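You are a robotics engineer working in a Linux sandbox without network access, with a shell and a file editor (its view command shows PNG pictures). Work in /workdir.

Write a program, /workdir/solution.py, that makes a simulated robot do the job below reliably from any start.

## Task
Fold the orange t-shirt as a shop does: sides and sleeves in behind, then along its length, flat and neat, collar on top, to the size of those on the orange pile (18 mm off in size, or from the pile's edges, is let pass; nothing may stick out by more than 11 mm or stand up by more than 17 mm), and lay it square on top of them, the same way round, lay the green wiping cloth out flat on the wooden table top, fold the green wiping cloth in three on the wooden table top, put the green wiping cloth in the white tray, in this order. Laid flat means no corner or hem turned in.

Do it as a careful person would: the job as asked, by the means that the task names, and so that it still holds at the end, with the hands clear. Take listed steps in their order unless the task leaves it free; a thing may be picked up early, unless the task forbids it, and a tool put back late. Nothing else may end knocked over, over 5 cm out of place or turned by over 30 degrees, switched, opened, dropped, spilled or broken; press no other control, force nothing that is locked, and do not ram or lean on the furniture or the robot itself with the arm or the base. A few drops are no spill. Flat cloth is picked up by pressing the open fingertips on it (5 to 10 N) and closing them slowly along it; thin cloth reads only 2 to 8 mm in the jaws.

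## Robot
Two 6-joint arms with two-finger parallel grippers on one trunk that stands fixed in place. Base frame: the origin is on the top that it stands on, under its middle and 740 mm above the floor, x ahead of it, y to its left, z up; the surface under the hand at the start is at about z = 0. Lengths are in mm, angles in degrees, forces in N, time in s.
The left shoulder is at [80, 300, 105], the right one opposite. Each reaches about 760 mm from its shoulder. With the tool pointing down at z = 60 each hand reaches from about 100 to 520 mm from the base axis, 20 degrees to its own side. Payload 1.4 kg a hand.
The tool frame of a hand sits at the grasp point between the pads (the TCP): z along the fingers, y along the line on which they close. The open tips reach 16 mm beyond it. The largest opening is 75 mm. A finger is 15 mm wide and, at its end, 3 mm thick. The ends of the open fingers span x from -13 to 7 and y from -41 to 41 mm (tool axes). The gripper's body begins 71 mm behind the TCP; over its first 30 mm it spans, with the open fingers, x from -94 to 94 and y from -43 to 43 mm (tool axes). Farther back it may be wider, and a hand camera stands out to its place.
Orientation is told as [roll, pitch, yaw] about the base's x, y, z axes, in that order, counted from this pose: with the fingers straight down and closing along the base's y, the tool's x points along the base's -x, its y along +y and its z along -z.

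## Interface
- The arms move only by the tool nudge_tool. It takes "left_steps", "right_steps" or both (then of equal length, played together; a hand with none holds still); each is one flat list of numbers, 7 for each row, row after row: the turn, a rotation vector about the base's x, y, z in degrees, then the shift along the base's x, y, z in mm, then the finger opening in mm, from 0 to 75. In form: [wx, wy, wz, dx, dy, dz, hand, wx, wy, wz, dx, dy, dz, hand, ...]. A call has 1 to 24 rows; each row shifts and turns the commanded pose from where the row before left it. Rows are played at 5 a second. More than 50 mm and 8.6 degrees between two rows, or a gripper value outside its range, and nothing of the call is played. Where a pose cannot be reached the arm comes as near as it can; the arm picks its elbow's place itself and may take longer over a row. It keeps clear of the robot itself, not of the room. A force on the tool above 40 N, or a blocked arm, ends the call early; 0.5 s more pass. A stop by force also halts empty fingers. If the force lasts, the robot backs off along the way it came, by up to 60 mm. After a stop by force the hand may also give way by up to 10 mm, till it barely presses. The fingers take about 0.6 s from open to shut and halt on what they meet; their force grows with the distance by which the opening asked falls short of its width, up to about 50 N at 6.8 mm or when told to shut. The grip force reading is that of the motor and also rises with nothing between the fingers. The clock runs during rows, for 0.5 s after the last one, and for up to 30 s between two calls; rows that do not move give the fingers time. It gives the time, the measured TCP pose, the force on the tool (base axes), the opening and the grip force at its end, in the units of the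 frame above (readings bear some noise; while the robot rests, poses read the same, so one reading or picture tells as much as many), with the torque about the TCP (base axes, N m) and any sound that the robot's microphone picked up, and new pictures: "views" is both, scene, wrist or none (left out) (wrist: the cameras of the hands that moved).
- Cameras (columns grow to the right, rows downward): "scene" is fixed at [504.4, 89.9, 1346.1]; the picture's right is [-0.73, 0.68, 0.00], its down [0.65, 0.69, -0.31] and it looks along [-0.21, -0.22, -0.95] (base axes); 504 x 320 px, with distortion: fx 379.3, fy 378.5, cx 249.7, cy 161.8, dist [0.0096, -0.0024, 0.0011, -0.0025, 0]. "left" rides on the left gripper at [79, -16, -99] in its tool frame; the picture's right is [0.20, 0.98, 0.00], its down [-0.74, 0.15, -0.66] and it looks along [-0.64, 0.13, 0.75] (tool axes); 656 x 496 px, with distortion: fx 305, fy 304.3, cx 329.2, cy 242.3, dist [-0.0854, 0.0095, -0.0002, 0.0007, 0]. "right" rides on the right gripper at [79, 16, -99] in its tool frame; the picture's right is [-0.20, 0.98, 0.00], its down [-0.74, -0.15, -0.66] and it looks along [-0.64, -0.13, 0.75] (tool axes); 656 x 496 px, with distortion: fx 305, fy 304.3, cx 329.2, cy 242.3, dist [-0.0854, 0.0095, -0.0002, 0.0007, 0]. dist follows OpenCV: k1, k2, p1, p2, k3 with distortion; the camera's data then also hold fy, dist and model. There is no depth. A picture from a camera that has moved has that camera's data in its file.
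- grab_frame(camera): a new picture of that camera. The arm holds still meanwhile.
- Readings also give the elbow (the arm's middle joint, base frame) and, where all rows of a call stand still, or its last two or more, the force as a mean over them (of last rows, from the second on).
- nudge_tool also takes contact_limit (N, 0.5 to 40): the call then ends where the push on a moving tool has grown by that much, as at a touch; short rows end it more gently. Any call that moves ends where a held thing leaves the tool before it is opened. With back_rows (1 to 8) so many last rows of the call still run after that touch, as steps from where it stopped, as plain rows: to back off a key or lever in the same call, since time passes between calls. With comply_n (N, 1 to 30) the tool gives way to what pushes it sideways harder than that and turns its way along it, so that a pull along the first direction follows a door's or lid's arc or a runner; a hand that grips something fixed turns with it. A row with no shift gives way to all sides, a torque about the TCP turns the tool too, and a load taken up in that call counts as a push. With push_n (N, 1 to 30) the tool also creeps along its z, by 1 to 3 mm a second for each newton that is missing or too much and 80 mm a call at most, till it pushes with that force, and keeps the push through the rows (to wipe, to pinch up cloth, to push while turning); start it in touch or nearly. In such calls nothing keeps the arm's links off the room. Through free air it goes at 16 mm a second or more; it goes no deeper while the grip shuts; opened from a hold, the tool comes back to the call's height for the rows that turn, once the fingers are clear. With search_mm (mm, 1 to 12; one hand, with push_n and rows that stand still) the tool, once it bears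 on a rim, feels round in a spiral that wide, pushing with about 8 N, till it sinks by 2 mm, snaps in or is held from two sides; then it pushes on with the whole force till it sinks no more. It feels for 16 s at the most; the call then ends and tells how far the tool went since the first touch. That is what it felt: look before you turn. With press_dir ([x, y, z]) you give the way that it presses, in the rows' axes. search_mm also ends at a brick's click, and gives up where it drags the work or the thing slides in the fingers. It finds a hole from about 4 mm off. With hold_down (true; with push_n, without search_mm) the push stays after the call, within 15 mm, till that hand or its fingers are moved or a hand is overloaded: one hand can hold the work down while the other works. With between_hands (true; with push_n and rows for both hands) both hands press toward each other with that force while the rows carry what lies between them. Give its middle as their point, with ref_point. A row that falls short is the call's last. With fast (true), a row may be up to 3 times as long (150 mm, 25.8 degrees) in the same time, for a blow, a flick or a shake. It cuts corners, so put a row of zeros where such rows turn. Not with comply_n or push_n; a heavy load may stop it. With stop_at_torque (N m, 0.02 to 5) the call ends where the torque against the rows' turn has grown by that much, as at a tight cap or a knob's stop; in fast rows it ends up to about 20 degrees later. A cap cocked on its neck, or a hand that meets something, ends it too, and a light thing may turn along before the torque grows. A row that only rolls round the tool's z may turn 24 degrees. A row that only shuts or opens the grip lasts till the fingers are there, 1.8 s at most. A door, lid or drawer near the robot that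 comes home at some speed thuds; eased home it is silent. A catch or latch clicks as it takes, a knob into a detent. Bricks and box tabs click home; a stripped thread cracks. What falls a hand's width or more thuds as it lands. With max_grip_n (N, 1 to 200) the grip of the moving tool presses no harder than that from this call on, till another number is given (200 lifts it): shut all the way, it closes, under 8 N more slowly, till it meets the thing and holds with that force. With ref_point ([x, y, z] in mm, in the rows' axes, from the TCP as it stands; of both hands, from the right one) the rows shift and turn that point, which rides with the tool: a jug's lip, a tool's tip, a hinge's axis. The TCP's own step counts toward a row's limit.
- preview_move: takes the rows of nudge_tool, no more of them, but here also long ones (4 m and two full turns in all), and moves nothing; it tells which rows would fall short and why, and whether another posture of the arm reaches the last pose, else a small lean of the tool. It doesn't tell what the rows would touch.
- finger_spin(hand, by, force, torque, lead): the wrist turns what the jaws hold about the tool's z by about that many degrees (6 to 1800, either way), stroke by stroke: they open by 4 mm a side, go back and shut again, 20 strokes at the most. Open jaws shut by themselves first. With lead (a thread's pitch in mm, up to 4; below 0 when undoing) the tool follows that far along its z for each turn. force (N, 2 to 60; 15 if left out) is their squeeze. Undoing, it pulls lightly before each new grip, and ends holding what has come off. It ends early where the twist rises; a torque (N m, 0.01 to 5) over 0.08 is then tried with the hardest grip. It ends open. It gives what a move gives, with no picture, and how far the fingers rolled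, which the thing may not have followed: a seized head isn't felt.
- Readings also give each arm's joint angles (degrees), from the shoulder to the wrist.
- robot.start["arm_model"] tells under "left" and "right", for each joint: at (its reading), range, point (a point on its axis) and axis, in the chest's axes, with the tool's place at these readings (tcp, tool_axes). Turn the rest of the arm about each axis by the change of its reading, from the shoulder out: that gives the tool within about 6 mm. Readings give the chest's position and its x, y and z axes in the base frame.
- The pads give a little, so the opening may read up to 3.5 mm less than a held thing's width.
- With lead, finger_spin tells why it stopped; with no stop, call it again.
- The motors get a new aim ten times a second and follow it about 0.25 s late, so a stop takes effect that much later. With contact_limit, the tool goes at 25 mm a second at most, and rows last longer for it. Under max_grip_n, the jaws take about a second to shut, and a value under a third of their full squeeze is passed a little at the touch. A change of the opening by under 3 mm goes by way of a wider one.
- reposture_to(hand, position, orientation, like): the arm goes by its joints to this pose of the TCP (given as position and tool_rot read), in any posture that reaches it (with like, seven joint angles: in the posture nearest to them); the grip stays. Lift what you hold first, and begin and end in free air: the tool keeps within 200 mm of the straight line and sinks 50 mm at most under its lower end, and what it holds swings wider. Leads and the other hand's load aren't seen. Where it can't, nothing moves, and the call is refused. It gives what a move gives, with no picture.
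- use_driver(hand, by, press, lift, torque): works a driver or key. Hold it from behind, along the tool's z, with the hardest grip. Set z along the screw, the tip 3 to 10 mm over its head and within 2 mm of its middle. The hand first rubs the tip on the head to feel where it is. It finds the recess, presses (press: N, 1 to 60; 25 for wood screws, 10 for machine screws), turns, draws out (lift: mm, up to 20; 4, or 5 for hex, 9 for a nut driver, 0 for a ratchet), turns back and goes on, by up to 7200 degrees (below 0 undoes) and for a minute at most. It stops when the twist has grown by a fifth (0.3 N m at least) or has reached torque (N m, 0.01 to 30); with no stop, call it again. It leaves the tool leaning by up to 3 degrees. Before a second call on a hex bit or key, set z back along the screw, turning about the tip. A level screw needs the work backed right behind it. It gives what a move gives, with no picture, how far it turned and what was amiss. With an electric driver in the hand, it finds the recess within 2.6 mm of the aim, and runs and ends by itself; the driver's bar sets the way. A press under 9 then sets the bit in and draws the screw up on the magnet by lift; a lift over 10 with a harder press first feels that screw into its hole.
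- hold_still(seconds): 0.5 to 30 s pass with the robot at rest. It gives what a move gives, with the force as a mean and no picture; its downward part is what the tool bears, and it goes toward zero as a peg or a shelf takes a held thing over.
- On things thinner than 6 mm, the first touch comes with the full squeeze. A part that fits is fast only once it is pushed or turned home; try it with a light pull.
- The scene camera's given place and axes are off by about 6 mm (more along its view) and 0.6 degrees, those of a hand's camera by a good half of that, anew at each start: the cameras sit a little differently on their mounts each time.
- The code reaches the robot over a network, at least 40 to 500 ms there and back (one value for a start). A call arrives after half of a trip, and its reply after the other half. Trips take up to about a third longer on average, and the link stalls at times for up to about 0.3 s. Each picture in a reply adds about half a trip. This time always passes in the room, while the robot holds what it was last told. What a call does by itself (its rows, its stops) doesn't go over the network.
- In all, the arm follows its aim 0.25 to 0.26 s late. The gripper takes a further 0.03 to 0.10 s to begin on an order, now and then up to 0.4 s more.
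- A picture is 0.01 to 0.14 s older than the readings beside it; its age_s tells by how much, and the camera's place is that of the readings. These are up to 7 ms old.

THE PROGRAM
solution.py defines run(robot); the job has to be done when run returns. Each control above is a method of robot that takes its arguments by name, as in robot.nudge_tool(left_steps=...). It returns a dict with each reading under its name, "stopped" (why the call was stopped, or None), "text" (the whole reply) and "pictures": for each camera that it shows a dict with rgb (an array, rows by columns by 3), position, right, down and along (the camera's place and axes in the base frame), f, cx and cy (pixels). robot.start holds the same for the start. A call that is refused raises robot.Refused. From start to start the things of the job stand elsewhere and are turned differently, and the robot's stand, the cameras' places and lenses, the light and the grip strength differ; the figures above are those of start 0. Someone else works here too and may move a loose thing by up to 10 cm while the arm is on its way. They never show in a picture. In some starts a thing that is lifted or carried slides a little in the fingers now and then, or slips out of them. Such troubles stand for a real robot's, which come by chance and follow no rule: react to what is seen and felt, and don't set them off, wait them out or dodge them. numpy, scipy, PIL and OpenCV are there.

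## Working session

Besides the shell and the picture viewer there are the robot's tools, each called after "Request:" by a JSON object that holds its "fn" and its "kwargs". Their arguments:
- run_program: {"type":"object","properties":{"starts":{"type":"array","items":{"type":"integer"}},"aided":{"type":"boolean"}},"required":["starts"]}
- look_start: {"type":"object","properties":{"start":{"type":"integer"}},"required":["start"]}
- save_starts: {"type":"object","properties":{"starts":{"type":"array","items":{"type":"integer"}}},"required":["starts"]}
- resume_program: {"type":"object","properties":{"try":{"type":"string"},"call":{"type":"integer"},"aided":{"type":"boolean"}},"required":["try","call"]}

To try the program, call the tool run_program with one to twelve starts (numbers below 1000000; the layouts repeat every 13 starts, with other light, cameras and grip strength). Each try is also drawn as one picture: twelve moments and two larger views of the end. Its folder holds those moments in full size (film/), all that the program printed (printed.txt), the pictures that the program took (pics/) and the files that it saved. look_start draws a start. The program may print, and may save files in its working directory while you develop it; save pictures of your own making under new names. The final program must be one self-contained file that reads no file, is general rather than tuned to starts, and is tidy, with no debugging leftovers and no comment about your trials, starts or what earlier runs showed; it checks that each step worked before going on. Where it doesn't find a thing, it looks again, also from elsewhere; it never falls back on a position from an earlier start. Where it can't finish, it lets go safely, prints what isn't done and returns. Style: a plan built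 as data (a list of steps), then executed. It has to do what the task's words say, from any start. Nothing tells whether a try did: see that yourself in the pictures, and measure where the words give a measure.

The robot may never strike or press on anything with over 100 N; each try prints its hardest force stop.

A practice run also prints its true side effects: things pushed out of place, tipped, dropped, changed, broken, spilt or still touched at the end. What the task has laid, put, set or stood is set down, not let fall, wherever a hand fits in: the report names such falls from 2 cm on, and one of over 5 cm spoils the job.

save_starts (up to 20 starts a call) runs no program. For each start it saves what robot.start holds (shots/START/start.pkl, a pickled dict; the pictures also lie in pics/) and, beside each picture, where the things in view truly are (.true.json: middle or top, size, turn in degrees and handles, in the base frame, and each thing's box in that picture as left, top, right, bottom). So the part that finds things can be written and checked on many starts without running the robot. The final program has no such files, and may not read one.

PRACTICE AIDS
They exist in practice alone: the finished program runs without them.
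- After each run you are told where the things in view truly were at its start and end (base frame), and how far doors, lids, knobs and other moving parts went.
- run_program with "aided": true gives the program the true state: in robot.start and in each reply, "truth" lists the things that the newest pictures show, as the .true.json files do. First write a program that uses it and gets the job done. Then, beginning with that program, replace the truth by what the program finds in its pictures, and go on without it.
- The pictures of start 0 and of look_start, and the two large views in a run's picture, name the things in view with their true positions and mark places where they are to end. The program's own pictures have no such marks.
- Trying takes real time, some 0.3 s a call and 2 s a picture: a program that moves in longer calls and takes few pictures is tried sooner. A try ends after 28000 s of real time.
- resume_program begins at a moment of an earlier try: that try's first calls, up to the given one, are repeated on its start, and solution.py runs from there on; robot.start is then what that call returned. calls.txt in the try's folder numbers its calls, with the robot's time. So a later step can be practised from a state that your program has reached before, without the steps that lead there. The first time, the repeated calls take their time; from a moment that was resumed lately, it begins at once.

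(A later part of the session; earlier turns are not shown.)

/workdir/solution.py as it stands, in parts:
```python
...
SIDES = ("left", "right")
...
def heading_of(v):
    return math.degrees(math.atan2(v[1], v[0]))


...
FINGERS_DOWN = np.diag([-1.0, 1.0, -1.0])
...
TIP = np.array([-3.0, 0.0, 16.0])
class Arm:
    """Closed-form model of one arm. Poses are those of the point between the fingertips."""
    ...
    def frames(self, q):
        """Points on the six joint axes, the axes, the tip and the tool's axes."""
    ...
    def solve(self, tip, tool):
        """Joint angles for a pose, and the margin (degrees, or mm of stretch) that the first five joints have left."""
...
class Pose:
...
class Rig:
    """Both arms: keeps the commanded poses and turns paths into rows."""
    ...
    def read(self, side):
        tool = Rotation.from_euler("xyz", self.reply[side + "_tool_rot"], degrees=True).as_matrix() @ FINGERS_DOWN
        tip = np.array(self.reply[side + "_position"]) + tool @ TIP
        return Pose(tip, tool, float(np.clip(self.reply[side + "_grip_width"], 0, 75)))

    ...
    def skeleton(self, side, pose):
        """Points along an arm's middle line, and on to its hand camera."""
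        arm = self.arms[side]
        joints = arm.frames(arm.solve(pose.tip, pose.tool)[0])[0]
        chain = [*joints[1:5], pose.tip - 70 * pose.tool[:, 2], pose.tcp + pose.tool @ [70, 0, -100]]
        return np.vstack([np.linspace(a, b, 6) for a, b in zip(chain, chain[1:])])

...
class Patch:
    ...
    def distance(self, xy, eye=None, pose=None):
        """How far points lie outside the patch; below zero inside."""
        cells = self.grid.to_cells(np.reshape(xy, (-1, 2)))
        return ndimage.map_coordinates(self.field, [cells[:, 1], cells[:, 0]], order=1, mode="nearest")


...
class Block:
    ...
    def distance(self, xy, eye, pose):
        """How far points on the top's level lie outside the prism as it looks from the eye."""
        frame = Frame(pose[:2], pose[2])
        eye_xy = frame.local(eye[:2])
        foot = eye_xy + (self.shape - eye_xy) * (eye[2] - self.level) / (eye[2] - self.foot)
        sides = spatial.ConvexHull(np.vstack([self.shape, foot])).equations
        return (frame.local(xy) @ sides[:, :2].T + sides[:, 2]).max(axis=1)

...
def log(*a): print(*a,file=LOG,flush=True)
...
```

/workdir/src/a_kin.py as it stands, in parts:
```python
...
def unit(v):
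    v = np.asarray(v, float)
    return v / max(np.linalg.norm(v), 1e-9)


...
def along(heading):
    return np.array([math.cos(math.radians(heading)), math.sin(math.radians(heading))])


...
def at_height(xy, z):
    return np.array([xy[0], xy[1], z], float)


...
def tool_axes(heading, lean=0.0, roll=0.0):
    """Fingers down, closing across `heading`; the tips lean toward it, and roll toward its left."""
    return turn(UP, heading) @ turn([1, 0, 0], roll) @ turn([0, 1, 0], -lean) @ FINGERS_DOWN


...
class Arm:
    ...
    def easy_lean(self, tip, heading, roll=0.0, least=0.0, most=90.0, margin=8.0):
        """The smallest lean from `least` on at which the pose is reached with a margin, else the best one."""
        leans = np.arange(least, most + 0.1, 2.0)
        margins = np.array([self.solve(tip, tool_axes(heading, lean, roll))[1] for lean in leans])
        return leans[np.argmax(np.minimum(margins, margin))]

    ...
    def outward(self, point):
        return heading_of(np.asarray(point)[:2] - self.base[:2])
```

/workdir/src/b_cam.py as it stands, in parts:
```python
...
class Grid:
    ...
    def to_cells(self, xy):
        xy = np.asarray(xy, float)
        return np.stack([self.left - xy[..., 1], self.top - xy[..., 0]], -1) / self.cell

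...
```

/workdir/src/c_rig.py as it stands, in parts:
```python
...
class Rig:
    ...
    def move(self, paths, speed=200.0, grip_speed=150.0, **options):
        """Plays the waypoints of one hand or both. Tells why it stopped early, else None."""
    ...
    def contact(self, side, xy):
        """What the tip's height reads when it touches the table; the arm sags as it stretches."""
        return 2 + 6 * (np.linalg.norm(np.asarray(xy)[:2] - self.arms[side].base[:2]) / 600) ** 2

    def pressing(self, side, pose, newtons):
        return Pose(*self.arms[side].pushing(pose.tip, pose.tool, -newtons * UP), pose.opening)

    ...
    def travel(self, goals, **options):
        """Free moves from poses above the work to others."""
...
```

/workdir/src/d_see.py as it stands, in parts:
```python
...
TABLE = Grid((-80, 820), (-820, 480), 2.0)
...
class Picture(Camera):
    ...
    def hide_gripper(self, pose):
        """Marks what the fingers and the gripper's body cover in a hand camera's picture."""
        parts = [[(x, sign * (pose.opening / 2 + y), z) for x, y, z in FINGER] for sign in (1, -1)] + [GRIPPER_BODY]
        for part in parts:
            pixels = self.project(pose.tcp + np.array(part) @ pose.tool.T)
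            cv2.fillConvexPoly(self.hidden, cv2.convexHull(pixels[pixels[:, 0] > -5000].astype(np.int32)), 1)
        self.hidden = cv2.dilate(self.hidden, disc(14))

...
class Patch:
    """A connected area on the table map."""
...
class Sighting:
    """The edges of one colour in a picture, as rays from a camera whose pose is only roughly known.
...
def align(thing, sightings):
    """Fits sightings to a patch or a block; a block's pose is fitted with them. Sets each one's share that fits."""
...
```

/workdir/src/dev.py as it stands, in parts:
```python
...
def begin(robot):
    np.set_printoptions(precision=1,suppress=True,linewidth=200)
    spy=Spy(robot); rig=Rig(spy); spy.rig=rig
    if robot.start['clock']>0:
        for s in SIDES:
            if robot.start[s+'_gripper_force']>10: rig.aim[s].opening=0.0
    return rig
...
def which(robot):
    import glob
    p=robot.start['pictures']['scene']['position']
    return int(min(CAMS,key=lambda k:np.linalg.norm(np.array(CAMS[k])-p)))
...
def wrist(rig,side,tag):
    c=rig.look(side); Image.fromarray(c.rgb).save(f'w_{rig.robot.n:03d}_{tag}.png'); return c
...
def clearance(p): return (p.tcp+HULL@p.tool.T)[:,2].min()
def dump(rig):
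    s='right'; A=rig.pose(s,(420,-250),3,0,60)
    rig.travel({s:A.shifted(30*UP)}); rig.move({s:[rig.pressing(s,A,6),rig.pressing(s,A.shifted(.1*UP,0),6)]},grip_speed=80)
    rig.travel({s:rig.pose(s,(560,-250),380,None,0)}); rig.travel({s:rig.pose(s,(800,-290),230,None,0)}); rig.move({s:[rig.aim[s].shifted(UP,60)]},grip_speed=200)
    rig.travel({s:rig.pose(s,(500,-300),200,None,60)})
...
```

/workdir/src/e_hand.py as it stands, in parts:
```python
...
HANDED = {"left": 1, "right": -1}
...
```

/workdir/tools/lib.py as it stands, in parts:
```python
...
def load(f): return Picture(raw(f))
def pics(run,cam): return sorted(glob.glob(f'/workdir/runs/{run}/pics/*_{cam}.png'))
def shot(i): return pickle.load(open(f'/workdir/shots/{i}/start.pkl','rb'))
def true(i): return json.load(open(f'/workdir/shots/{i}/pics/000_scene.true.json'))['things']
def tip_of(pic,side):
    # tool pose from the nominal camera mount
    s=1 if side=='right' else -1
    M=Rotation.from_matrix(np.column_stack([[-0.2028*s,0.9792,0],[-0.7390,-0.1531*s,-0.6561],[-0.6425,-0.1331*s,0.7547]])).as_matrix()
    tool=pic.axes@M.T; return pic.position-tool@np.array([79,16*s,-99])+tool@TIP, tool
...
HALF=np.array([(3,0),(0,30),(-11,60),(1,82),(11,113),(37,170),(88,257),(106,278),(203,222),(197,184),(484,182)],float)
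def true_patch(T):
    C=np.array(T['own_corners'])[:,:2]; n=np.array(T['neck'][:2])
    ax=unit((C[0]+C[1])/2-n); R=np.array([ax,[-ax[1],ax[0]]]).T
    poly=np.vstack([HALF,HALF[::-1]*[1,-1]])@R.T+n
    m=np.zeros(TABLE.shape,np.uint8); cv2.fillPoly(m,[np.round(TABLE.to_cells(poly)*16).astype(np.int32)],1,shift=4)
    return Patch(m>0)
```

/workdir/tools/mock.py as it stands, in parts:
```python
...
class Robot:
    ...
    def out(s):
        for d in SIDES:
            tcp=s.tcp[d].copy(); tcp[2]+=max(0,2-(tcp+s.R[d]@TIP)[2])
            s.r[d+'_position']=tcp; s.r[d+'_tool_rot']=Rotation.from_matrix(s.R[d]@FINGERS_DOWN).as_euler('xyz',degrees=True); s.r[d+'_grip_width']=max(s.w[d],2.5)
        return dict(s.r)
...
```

View /workdir/v/a.png

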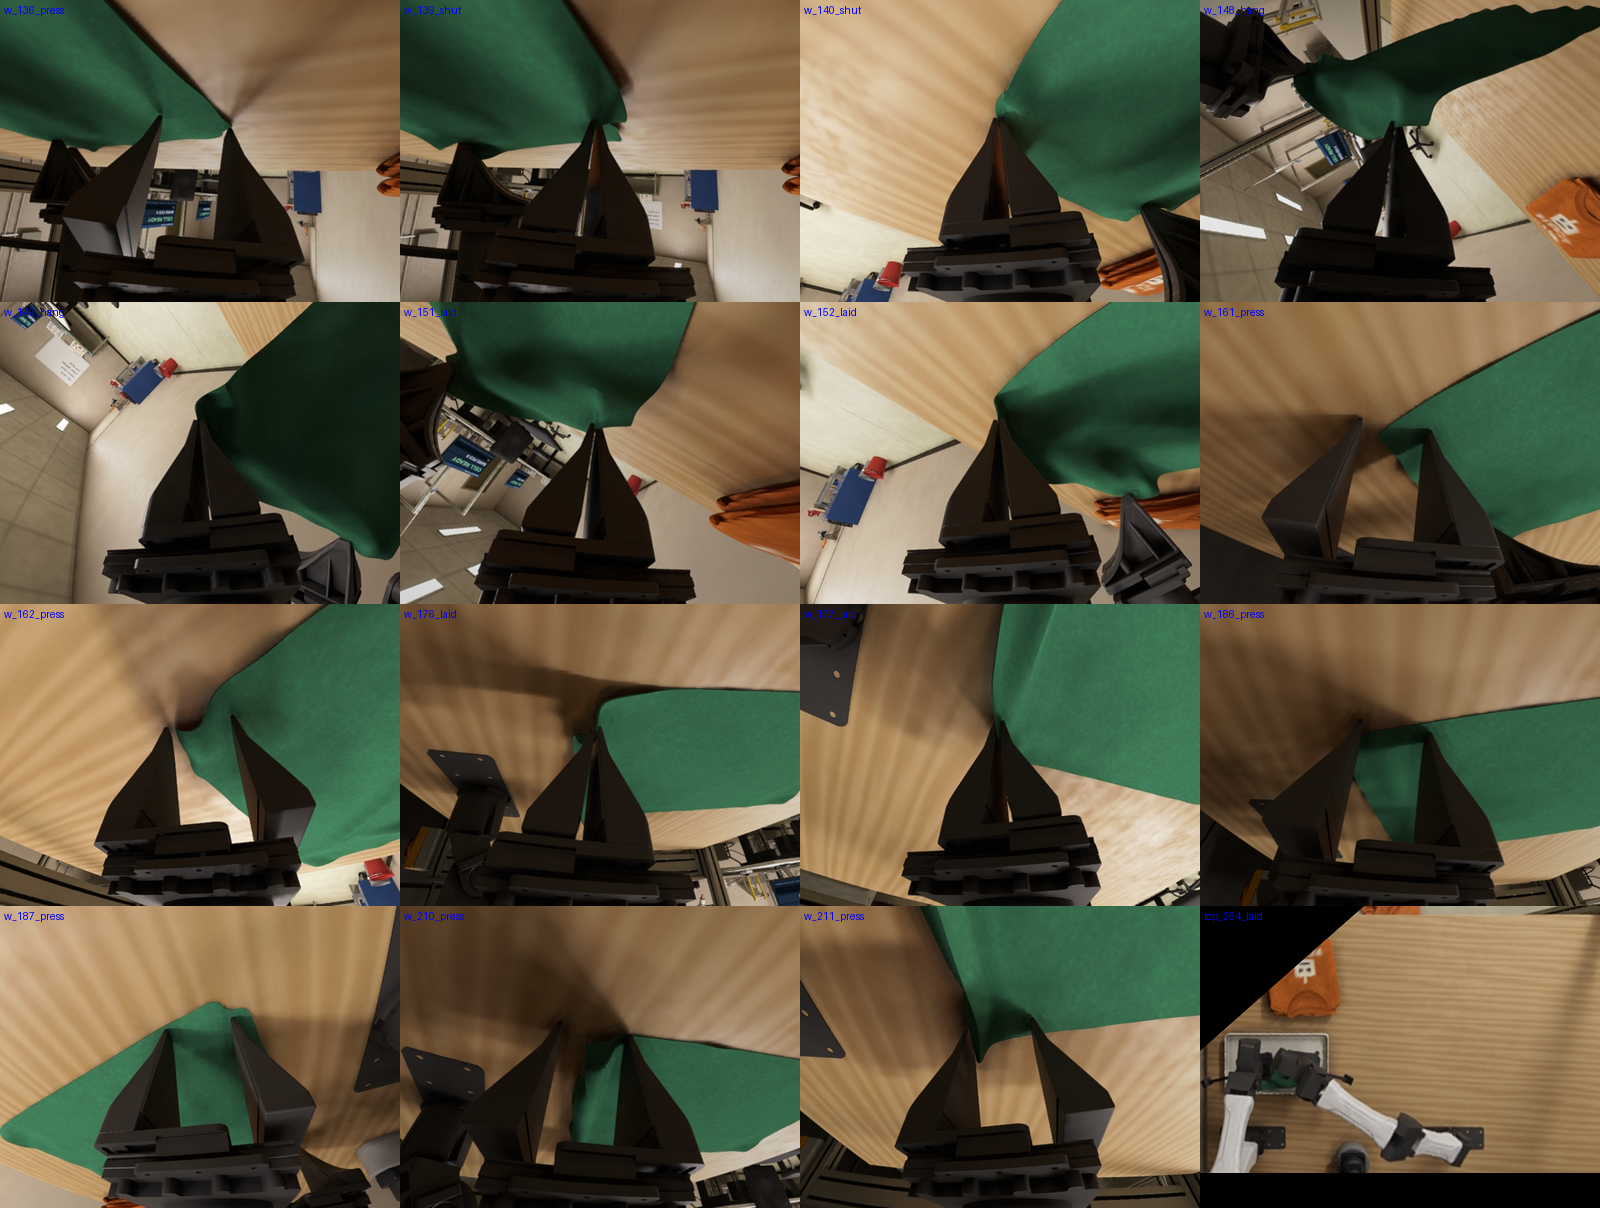

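```bash
cd /workdir; cat tools/lib.py; python3 - <<'E'
import pickle,numpy as np,glob,re
S={}; exec(open('solution.py').read().split('# ---- development')[0],S); globals().update(S)
np.set_printoptions(precision=0,suppress=True,linewidth=200)
st=pickle.load(open('shots/0/start.pkl','rb'))
class G: arms={s:Arm(s,st) for s in SIDES}
def rd(e,s):
    t=Rotation.from_euler('xyz',e[s+'_tool_rot'],degrees=True).as_matrix()@FINGERS_DOWN; return Pose(np.array(e[s+'_position'])+t@TIP,t)
ok=[]
for f in sorted(glob.glob('runs/01[36]_start*/log.pkl')):
    for e in pickle.load(open(f,'rb')):
        if e['name']!='nudge_tool': continue
        P={s:rd(e,s) for s in SIDES}; D=spatial.distance.cdist(*[Rig.skeleton(G,s,P[s]) for s in SIDES]); i,j=np.unravel_index(D.argmin(),D.shape)
        if 'other arm' in e['text']:
            print(f[5:16],e['n'],round(D.min()),(round(i/6,1),round(j/6,1)),[(P[s].tip,round(heading_of(P[s].tool[:2,1])-90),round(e[s+'_grip_width'])) for s in SIDES],re.findall(r'short by [\d.]+|blocked',e['text'])[:1])
        elif D.min()<128: ok.append((round(D.min()),f[5:16],e['n'],(round(i/6,1),round(j/6,1))))
print(sorted(ok)[:25])
E
```

```text
import sys,pickle,json,glob,os
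for _f in ('a_kin','b_cam','c_rig','d_see'): exec(open(f'/workdir/src/{_f}.py').read())
from PIL import Image
np.set_printoptions(precision=1,suppress=True,linewidth=200)
def raw(f):
    d=json.load(open(f[:-4]+'.json')); d['rgb']=np.array(Image.open(f).convert('RGB')); return d
def load(f): return Picture(raw(f))
def pics(run,cam): return sorted(glob.glob(f'/workdir/runs/{run}/pics/*_{cam}.png'))
def shot(i): return pickle.load(open(f'/workdir/shots/{i}/start.pkl','rb'))
def true(i): return json.load(open(f'/workdir/shots/{i}/pics/000_scene.true.json'))['things']
def tip_of(pic,side):
    # tool pose from the nominal camera mount
    s=1 if side=='right' else -1
    M=Rotation.from_matrix(np.column_stack([[-0.2028*s,0.9792,0],[-0.7390,-0.1531*s,-0.6561],[-0.6425,-0.1331*s,0.7547]])).as_matrix()
    tool=pic.axes@M.T; return pic.position-tool@np.array([79,16*s,-99])+tool@TIP, tool
def sheet(ims,cols,out='/workdir/v/a.png'):
    h=max(i.shape[0] for i in ims); w=max(i.shape[1] for i in ims)
    W=np.zeros((h*((len(ims)+cols-1)//cols),w*cols,3),np.uint8)
    for k,i in enumerate(ims): W[h*(k//cols):h*(k//cols)+i.shape[0],w*(k%cols):w*(k%cols)+i.shape[1]]=i
    Image.fromarray(W).save(out)
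HALF=np.array([(3,0),(0,30),(-11,60),(1,82),(11,113),(37,170),(88,257),(106,278),(203,222),(197,184),(484,182)],float)
def true_patch(T):
    C=np.array(T['own_corners'])[:,:2]; n=np.array(T['neck'][:2])
    ax=unit((C[0]+C[1])/2-n); R=np.array([ax,[-ax[1],ax[0]]]).T
    poly=np.vstack([HALF,HALF[::-1]*[1,-1]])@R.T+n
    m=np.zeros(TABLE.shape,np.uint8); cv2.fillPoly(m,[np.round(TABLE.to_cells(poly)*16).astype(np.int32)],1,shift=4)
    return Patch(m>0)
013_start4/ 96 126 (np.float64(2.8), np.float64(0.3)) [(array([ 156., -225.,   11.]), -81, 22), (array([ 217., -441.,   12.]), -37, 22)] ['short by 8.0']
013_start4/ 97 127 (np.float64(2.8), np.float64(0.3)) [(array([ 156., -225.,   11.]), -81, 22), (array([ 217., -442.,   12.]), -37, 22)] ['short by 8.0']
013_start4/ 106 145 (np.float64(2.8), np.float64(0.3)) [(array([ 159., -203.,   20.]), -91, 32), (array([ 231., -422.,    6.]), -68, 32)] ['short by 16.0']
013_start4/ 120 133 (np.float64(2.8), np.float64(0.3)) [(array([ 167., -216.,   20.]), -93, 22), (array([ 238., -428.,    9.]), -70, 22)] ['short by 10.0']
013_start4/ 121 134 (np.float64(2.8), np.float64(0.3)) [(array([ 167., -216.,   20.]), -93, 22), (array([ 228., -439.,    9.]), -70, 22)] ['short by 15.0']
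016_start0/ 91 135 (np.float64(3.2), np.float64(2.8)) [(array([451., -99.,  55.]), -24, 52), (array([ 340., -238.,   32.]), 52, 52)] ['short by 11.0']
016_start0/ 92 132 (np.float64(3.2), np.float64(2.8)) [(array([ 451., -100.,   49.]), -24, 52), (array([ 344., -237.,   20.]), 52, 52)] ['short by 19.0']
016_start0/ 95 131 (np.float64(3.2), np.float64(2.8)) [(array([ 450., -100.,   42.]), -24, 45), (array([ 343., -238.,   15.]), 52, 45)] ['short by 4.0']
016_start0/ 98 138 (np.float64(3.2), np.float64(2.8)) [(array([ 448., -103.,   32.]), -23, 2), (array([ 361., -253.,   10.]), 52, 0)] ['short by 34.0']
016_start0/ 99 135 (np.float64(2.8), np.float64(2.8)) [(array([ 448., -103.,   32.]), -23, 2), (array([ 356., -249.,   30.]), 52, 22)] ['short by 10.0']
016_start0/ 100 135 (np.float64(2.8), np.float64(2.8)) [(array([ 448., -103.,   32.]), -23, 2), (array([ 356., -249.,   30.]), 52, 22)] ['short by 7.0']
016_start0/ 101 135 (np.float64(2.8), np.float64(2.8)) [(array([ 448., -103.,   32.]), -23, 2), (array([ 355., -249.,   30.]), 52, 57)] ['short by 21.0']
016_start0/ 102 134 (np.float64(2.8), np.float64(2.8)) [(array([ 448., -104.,   32.]), -23, 2), (array([ 355., -249.,   30.]), 52, 57)] ['short by 12.0']
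016_start0/ 116 134 (np.float64(3.2), np.float64(2.8)) [(array([ 461., -112.,   18.]), -38, 10), (array([ 353., -237.,    1.]), 68, 13)] ['blocked']
016_start0/ 119 131 (np.float64(3.2), np.float64(2.8)) [(array([ 460., -113.,   20.]), -38, 2), (array([ 358., -240.,    8.]), 68, 2)] ['short by 14.0']
016_start0/ 151 141 (np.float64(2.8), np.float64(2.8)) [(array([ 194., -116.,   49.]), -89, 52), (array([ 207., -326.,   49.]), 85, 52)] ['short by 6.0']
016_start0/ 157 185 (np.float64(2.8), np.float64(2.7)) [(array([226., -90.,  67.]), -82, 52), (array([ 206., -339.,   56.]), 75, 52)] ['blocked']
016_start2/ 57 101 (np.float64(4.8), np.float64(0.0)) [(array([ 216., -217.,   13.]), 17, 5), (array([ 272., -303.,    4.]), 17, 5)] ['blocked']
016_start2/ 60 101 (np.float64(4.8), np.float64(0.0)) [(array([ 217., -217.,   13.]), 17, 5), (array([ 273., -303.,    5.]), 17, 5)] ['blocked']
016_start8/ 68 149 (np.float64(2.8), np.float64(2.7)) [(array([ 274., -100.,    5.]), -14, 20), (array([ 253., -287.,   -1.]), -260, 20)] ['short by 3.0']
016_start8/ 71 143 (np.float64(2.8), np.float64(2.8)) [(array([ 276., -101.,    5.]), -14, 0), (array([ 269., -285.,    3.]), -259, 3)] ['short by 18.0']
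016_start8/ 80 140 (np.float64(2.8), np.float64(2.8)) [(array([ 271., -100.,    2.]), -14, 0), (array([ 269., -286.,    3.]), -260, 3)] ['short by 38.0']
016_start8/ 81 142 (np.float64(2.8), np.float64(2.7)) [(array([271., -99.,   6.]), -14, 11), (array([ 270., -286.,    3.]), -260, 3)] ['short by 49.0']
016_start8/ 90 142 (np.float64(2.8), np.float64(2.8)) [(array([274., -99.,   4.]), -14, 0), (array([ 270., -286.,    4.]), -260, 3)] ['short by 40.0']
016_start8/ 106 165 (np.float64(3.2), np.float64(2.8)) [(array([286., -72.,   6.]), -11, 27), (array([ 276., -266.,    1.]), -243, 24)] ['blocked']
016_start8/ 109 160 (np.float64(2.8), np.float64(2.8)) [(array([286., -72.,   6.]), -11, 0), (array([ 282., -264.,    5.]), -243, 3)] ['short by 22.0']
016_start8/ 113 154 (np.float64(2.8), np.float64(2.7)) [(array([282., -73.,  19.]), -11, 53), (array([ 282., -263.,    5.]), -243, 3)] ['short by 8.0']
016_start8/ 116 155 (np.float64(2.8), np.float64(2.8)) [(array([282., -75.,   6.]), -11, 40), (array([ 283., -263.,    5.]), -243, 3)] ['short by 3.0']
016_start8/ 118 155 (np.float64(2.8), np.float64(2.8)) [(array([282., -76.,   5.]), -11, 0), (array([ 283., -263.,    5.]), -243, 3)] ['short by 27.0']
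016_start8/ 122 156 (np.float64(2.8), np.float64(2.5)) [(array([291., -69.,  34.]), -12, 58), (array([ 283., -263.,    5.]), -243, 3)] ['short by 21.0']
016_start8/ 123 156 (np.float64(2.8), np.float64(2.5)) [(array([291., -68.,  34.]), -12, 58), (array([ 283., -263.,    5.]), -243, 3)] ['short by 30.0']
016_start8/ 125 156 (np.float64(2.8), np.float64(2.5)) [(array([292., -69.,  34.]), -12, 51), (array([ 283., -263.,    5.]), -243, 3)] ['short by 7.0']
016_start8/ 127 156 (np.float64(2.8), np.float64(2.5)) [(array([291., -68.,  33.]), -12, 0), (array([ 283., -263.,    5.]), -243, 3)] ['short by 21.0']
016_start8/ 206 101 (np.float64(1.7), np.float64(1.8)) [(array([443., -80.,  48.]), -78, 3), (array([ 298., -101.,   17.]), -257, 2)] ['short by 46.0']
016_start8/ 208 126 (np.float64(1.7), np.float64(1.8)) [(array([443., -52.,  35.]), -78, 22), (array([ 301., -116.,   24.]), -257, 22)] ['short by 12.0']
016_start9/ 148 139 (np.float64(2.8), np.float64(2.7)) [(array([ 463., -104.,   16.]), -35, 2), (array([ 323., -224.,    2.]), 42, 2)] ['short by 3.0']
[(96, '016_start1/', 60, (np.float64(4.8), np.float64(0.2))), (98, '016_start1/', 57, (np.float64(4.8), np.float64(0.0))), (98, '016_start8/', 207, (np.float64(1.7), np.float64(1.8))), (104, '016_start1/', 53, (np.float64(4.8), np.float64(0.2))), (104, '016_start2/', 53, (np.float64(4.8), np.float64(0.2))), (105, '016_start2/', 54, (np.float64(4.8), np.float64(0.0))), (106, '016_start1/', 54, (np.float64(4.8), np.float64(0.0))), (108, '013_start1/', 56, (np.float64(4.8), np.float64(0.2))), (108, '016_start5/', 60, (np.float64(4.8), np.float64(0.2))), (111, '013_start1/', 53, (np.float64(4.8), np.float64(0.0))), (111, '016_start10', 57, (np.float64(4.8), np.float64(0.0))), (111, '016_start10', 60, (np.float64(4.8), np.float64(0.0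))), (111, '016_start10', 126, (np.float64(3.8), np.float64(4.8))), (111, '016_start5/', 57, (np.float64(4.8), np.float64(0.0))), (112, '016_start10', 125, (np.float64(3.8), np.float64(4.8))), (112, '016_start10', 146, (np.float64(3.8), np.float64(4.8))), (112, '016_start7/', 103, (np.float64(4.7), np.float64(4.8))), (113, '016_start10', 155, (np.float64(3.8), np.float64(4.8))), (115, '016_start10', 116, (np.float64(3.8), np.float64(4.8))), (115, '016_start8/', 205, (np.float64(1.7), np.float64(1.8))), (116, '016_start10', 107, (np.float64(3.8), np.float64(4.8))), (116, '016_start9/', 221, (np.float64(3.3), np.float64(4.8))), (117, '013_start1/', 49, (np.float64(4.8), np.float64(0.2))), (118, '013_start1/', 50, (np.float64(4.8), np.float64(0.0))), (119, '016_start10', 54, (np.float64(4.8), np.float64(0.0)))]
```

```bash
cd /workdir; python3 - <<'E'
import pickle,numpy as np,glob,re
S={}; exec(open('solution.py').read().split('# ---- development')[0],S); globals().update(S)
np.set_printoptions(precision=0,suppress=True,linewidth=200)
st=pickle.load(open('shots/0/start.pkl','rb'))
A={s:Arm(s,st) for s in SIDES}
def rd(e,s):
    t=Rotation.from_euler('xyz',e[s+'_tool_rot'],degrees=True).as_matrix()@FINGERS_DOWN; return Pose(np.array(e[s+'_position'])+t@TIP,t)
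def parts(s,P):
    pts,ax,_,_=A[s].frames(A[s].solve(P.tip,P.tool)[0]); h=ax[4]*A[s].mirror[1,1]; return pts,h,P
bad,ok=[],[]
for f in sorted(glob.glob('runs/01[36]_start*/log.pkl')):
    for e in pickle.load(open(f,'rb')):
        if e['name']!='nudge_tool': continue
        P={s:rd(e,s) for s in SIDES}
        if np.linalg.norm(P['left'].tip-P['right'].tip)>330: continue
        (bad if 'other arm' in e['text'] else ok).append((f[5:16],e['n'],[parts(s,P[s]) for s in SIDES]))
print(A['left'].link,A['left'].hand,bad[0][2][0][1]*10,bad[0][2][1][1]*10)
def gap(pp,k,g):
    sk=[]
    for pts,h,P in pp:
        chain=[*pts[1:4],pts[4]+k*h,pts[4],P.tip-70*P.tool[:,2],P.tcp+P.tool@[55,0,-100]]
        mid=P.tcp+P.tool@[0,0,-85]
        sk.append(np.vstack([np.linspace(a,b,6) for a,b in zip(chain,chain[1:])]+[mid+g*P.tool[:,1],mid-g*P.tool[:,1]]))
    return spatial.distance.cdist(*sk).min()
for k in (-60,-45,-30,0,30,45,60):
  for g in (0,):
    b=np.array([gap(x[2],k,g) for x in bad]); o=np.sort([gap(x[2],k,g) for x in ok])
    print(k,g,np.percentile(b,[5,25,50,75,95]),o[[0,3,10,30,60]])
for x in bad[::2]: print(x[0],x[1],[round(gap(x[2],k,0)) for k in (-50,0,50)], x[2][0][0][4]-x[2][1][0][4],x[2][0][1]*10,x[2][1][1]*10)
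E
```

```text
73.91898936780895 [ 41.   0. 182.] [-2.  9. -3.] [-8.  7.  0.]
-60 0 [ 74.  82.  86.  89. 106.] [ 72.  80.  85.  92. 107.]
-45 0 [ 88.  95.  98. 105. 114.] [ 86.  95.  99. 106. 117.]
-30 0 [102. 107. 109. 118. 128.] [ 92. 108. 112. 119. 127.]
0 0 [110. 133. 139. 154. 161.] [ 98. 115. 122. 131. 139.]
30 0 [110. 133. 139. 154. 161.] [ 98. 115. 122. 131. 139.]
45 0 [110. 133. 139. 154. 161.] [ 98. 115. 122. 131. 139.]
60 0 [110. 133. 139. 154. 161.] [ 98. 115. 122. 131. 139.]
013_start4/ 96 [98, 126, 126] [-102.  255.    3.] [-2.  9. -3.] [-8.  7.  0.]
013_start4/ 106 [119, 145, 145] [-86. 264.  18.] [-2.  9. -3.] [-8.  7. -0.]
013_start4/ 121 [107, 134, 134] [-90. 273.  15.] [-2.  9. -3.] [-7.  7.  0.]
016_start0/ 92 [94, 132, 132] [ 31. 129.  25.] [-6.  7. -5.] [-10.  -3.  -0.]
016_start0/ 98 [100, 138, 138] [ 11. 139.  18.] [-6.  7. -5.] [-10.  -2.   0.]
016_start0/ 100 [91, 135, 135] [ 15. 134.  -1.] [-6.  7. -5.] [-10.  -3.   0.]
016_start0/ 102 [90, 134, 134] [ 16. 133.  -1.] [-6.  7. -5.] [-10.  -3.   0.]
016_start0/ 119 [89, 131, 131] [ 51. 122.  10.] [-6.  6. -5.] [-10.  -3.   0.]
016_start0/ 157 [138, 185, 186] [ 19. 184.  14.] [-4.  9. -1.] [-10.   0.  -0.]
016_start2/ 60 [83, 110, 110] [-63. 114.   6.] [-4.  9. -2.] [-10.  -0.  -0.]
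016_start8/ 71 [86, 143, 143] [ 22. 141.   6.] [-5.  9. -1.] [-10.  -3.   0.]
016_start8/ 81 [84, 142, 142] [ 23. 140.   6.] [-5.  9. -1.] [-10.  -2.   0.]
016_start8/ 106 [105, 165, 165] [ 53. 157.   8.] [-6.  8. -1.] [-9. -3. -0.]
016_start8/ 113 [94, 154, 154] [ 43. 148.  17.] [-5.  8. -1.] [-9. -3. -0.]
016_start8/ 118 [94, 155, 155] [ 38. 150.   3.] [-5.  8. -1.] [-9. -3. -0.]
016_start8/ 123 [100, 156, 156] [ 50. 148.  31.] [-6.  8. -0.] [-9. -3. -0.]
016_start8/ 127 [100, 156, 156] [ 50. 148.  30.] [-6.  8. -0.] [-9. -3. -0.]
016_start8/ 208 [91, 126, 124] [124.  53.  11.] [-7.  6. -4.] [-7. -7. -0.]
```

```bash
cd /workdir; cat > /tmp/tilt.py <<'E'
exec(open('/workdir/tools/lib.py').read())
def pose_of(pic,side):
    tip,tool=tip_of(pic,side); return tip,tool
for run in sorted(glob.glob('/workdir/runs/01[36]_start*')):
    n=int(run.split('start')[1]); r=run.split('/')[-1]
    T=[t for t in true(n) if t['name']=='orange t-shirt'][0]; P=true_patch(T) if False else None
    C=np.array(T['own_corners'])[:,:2]; nk=np.array(T['neck'][:2]); ax=unit((C[0]+C[1])/2-nk); R=np.array([ax,[-ax[1],ax[0]]]).T
    poly=np.vstack([HALF,HALF[::-1]*[1,-1]])@R.T+nk
    m=np.zeros(TABLE.shape,np.uint8); cv2.fillPoly(m,[np.round(TABLE.to_cells(poly)*16).astype(np.int32)],1,shift=4); P=Patch(m>0,'orange',2.0)
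    st=shot(n)
    for side in SIDES:
        A=Arm(side,st)
        for f in pics(r,side)[:2]:
            if int(f.split('/')[-1][:3])>6: continue
            p=load(f); tip,tool=tip_of(p,side)
            class Q: pass
            q=Q(); q.tcp=tip-tool@TIP; q.tool=tool; q.opening=60; p.hide_gripper(q)
            s=Sighting(p,'orange',tip,(0,0),10,2); s.doubt=np.array([10,10,6,4,4,3.])
            align(P,[s]); a=A.outward(tip); e=s.error
            print(r,side,f.split('/')[-1][:3],tip.round(),'r',round(np.linalg.norm(tip[:2]-A.base[:2])),'err',e,'pitch',round(e[3:5]@along(a+90),1),'roll',round(e[3:5]@along(a),1),'fit',round(s.fit,2))
E
python3 /tmp/tilt.py | grep -v " 000 " | cut -c1-170
```

```text
016_start0 left 004 [354. -34.  53.] r 445 err [ 5.8 18.2 -8.5 -0.4  4.2 -0.1] pitch 2.5 roll -3.4 fit 0.99
016_start0 right 005 [ 338. -411.   50.] r 300 err [-1.2 -7.5 -0.1  6.6 -3.2 -1.1] pitch -0.5 roll 7.3 fit 0.99
016_start1 right 004 [368. -11.  51.] r 422 err [ 1.1  0.8 -0.2  0.4 -0.1  2.7] pitch -0.4 roll 0.2 fit 0.91
016_start10 right 004 [391.   7.  52.] r 452 err [  5.3 -13.4  -4.7   0.7   0.4   0.7] pitch -0.2 roll 0.8 fit 0.89
016_start11 left 004 [381. -68.  47.] r 489 err [ 5.9  7.7 -2.8 -7.4 -1.  -0.7] pitch -6.2 roll -4.2 fit 1.0
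016_start11 right 005 [ 386. -441.   45.] r 355 err [ 1.9 -3.9  2.8  5.6  0.1 -1.6] pitch 2.3 roll 5.1 fit 0.96
016_start2 right 004 [350.  -4.  49.] r 414 err [-8.6 10.8  2.5  4.6 -3.9 -1.2] pitch -6.0 roll 0.5 fit 0.92
016_start3 right 004 [332.   0.  50.] r 405 err [ 2.5 -5.5  0.2  0.2  0.5  0.5] pitch 0.2 roll 0.6 fit 0.91
016_start4 left 004 [393. -44.  55.] r 479 err [-1.1 18.3 -2.3 -3.4  1.7 -0.9] pitch -1.2 roll -3.6 fit 0.98
016_start4 right 005 [ 386. -421.   51.] r 348 err [-1.4  0.8  4.1  7.  -0.9  0. ] pitch 1.6 roll 6.9 fit 0.96
016_start5 right 004 [380.   2.  48.] r 439 err [ 5.  -9.6 -4.   0.3  0.9  0.7] pitch 0.4 roll 0.8 fit 0.9
016_start6 left 004 [387. -46.  59.] r 476 err [-1.9 -3.6 -1.6 -9.1 -1.4  0.9] pitch -7.6 roll -5.2 fit 0.96
016_start6 right 005 [ 387. -430.   50.] r 352 err [ 2.7 -3.5  2.8  6.9 -2.3 -0.2] pitch 0.4 roll 7.3 fit 0.96
016_start7 right 004 [351.  -8.  52.] r 413 err [-2.3  8.4 -1.5  2.4 -1.5  4.2] pitch -2.8 roll 0.7 fit 0.9
016_start8 left 004 [339. -41.  50.] r 441 err [10.3 21.4 -4.2 -3.2 -0.3  0.7] pitch -2.7 roll -1.8 fit 0.96
016_start8 right 005 [ 334. -417.   52.] r 298 err [-1.8 -7.6  1.2  5.3 -1.1  0.2] pitch 1.1 roll 5.3 fit 0.99
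016_start9 left 004 [343. -58.  50.] r 456 err [-0.6 20.6 -5.6 -3.2  1.7 -0.6] pitch -1.4 roll -3.3 fit 0.98
016_start9 right 005 [ 339. -436.   49.] r 311 err [  1.3 -10.7   0.4   6.8  -3.   -3.9] pitch 0.3 roll 7.4 fit 0.96
```

```bash
cd /workdir; cat > src/e11.py <<'E'
def run(robot):
    rig=begin(robot); n=which(robot); out=[]
    spots={'left':[(215,-60),(320,-80),(430,-100),(520,-110)],'right':[(270,-420),(380,-430),(480,-430),(570,-400)]}
    offs=[(-70,0,55),(-35,35,70),(-55,-20,20)][n%3]
    for k in range(4):
        for off in offs:
            H={}
            for s in SIDES:
                xy=np.array(spots[s][k],float); A=rig.arms[s]
                for shrink in (1,.8,.6,.4,.2,0):
                    h=A.outward(xy)+off*shrink*HANDED[s]
                    lean=max(A.easy_lean(at_height(xy,z),h,r,most=44) for z in (8,30) for r in (-9,9))
                    if min(A.solve(at_height(xy,z),tool_axes(h,lean,r))[1] for z in (8,30) for r in (-9,9))>3 and clearance(Pose(at_height(xy,0),tool_axes(h,lean)))>16: break
                H[s]=(xy,h,lean)
            def P(s,r,dz=0): xy,h,lean=H[s]; return Pose(at_height(xy,rig.contact(s,xy)+1+35*abs(math.sin(math.radians(r)))+dz),tool_axes(h,lean,r),70)
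            if rig.travel({s:P(s,-9,25) for s in SIDES}): continue
            last=-9
            for r in (-9,0,9):
                rig.move({s:[P(s,last,14),P(s,r,14),P(s,r),rig.pressing(s,P(s,r),6)] for s in SIDES}); last=r
                for s in SIDES:
                    m=rig.read(s); out.append((s,k,H[s][1]-rig.arms[s].outward(H[s][0]),H[s][2],r,m.tip[2],math.degrees(math.asin(m.tool[2,1])),rig.reply[s+'_force'][2],np.linalg.norm(H[s][0]-rig.arms[s].base[:2]),rig.reply[s+'_wrist_torque']))
            if off==offs[1]: [wrist(rig,s,'p') for s in SIDES if n<2]
            rig.move({s:[P(s,9,25)] for s in SIDES})
    pickle.dump(out,open('out.pkl','wb'))
E
tools/build.sh a_kin.py b_cam.py c_rig.py d_see.py e_hand.py f_shirt.py g_green.py dev.py e11.py; for n in 0 1 2; do python3 tools/mock.py $n; grep '!!' /tmp/mock/log.txt | grep -v "{'low[a-z]*': [-0-9]*}" | head; done
```

```text
built
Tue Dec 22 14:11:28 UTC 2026
clock 99.19999999999997 cpu 0.9852158040000001
   !! {'pileleft': 14}
   !! {'pileleft': 12}
   !! {'pileleft': 21}
   !! {'pileleft': 1, 'lowleft': 1}
   !! {'pileleft': 0, 'lowleft': 0}
   !! {'pileleft': 10, 'lowleft': 2}
   !! {'pileleft': 36}
clock 97.19999999999997 cpu 1.0093925449999999
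   !! {'pileleft': 24}
   !! {'pileleft': 23}
   !! {'pileleft': 32}
   !! {'pileleft': 1, 'lowleft': 1}
   !! {'pileleft': 0, 'lowleft': 0}
   !! {'lowleft': 2, 'pileleft': 10}
clock 94.99999999999997 cpu 0.652039721
```

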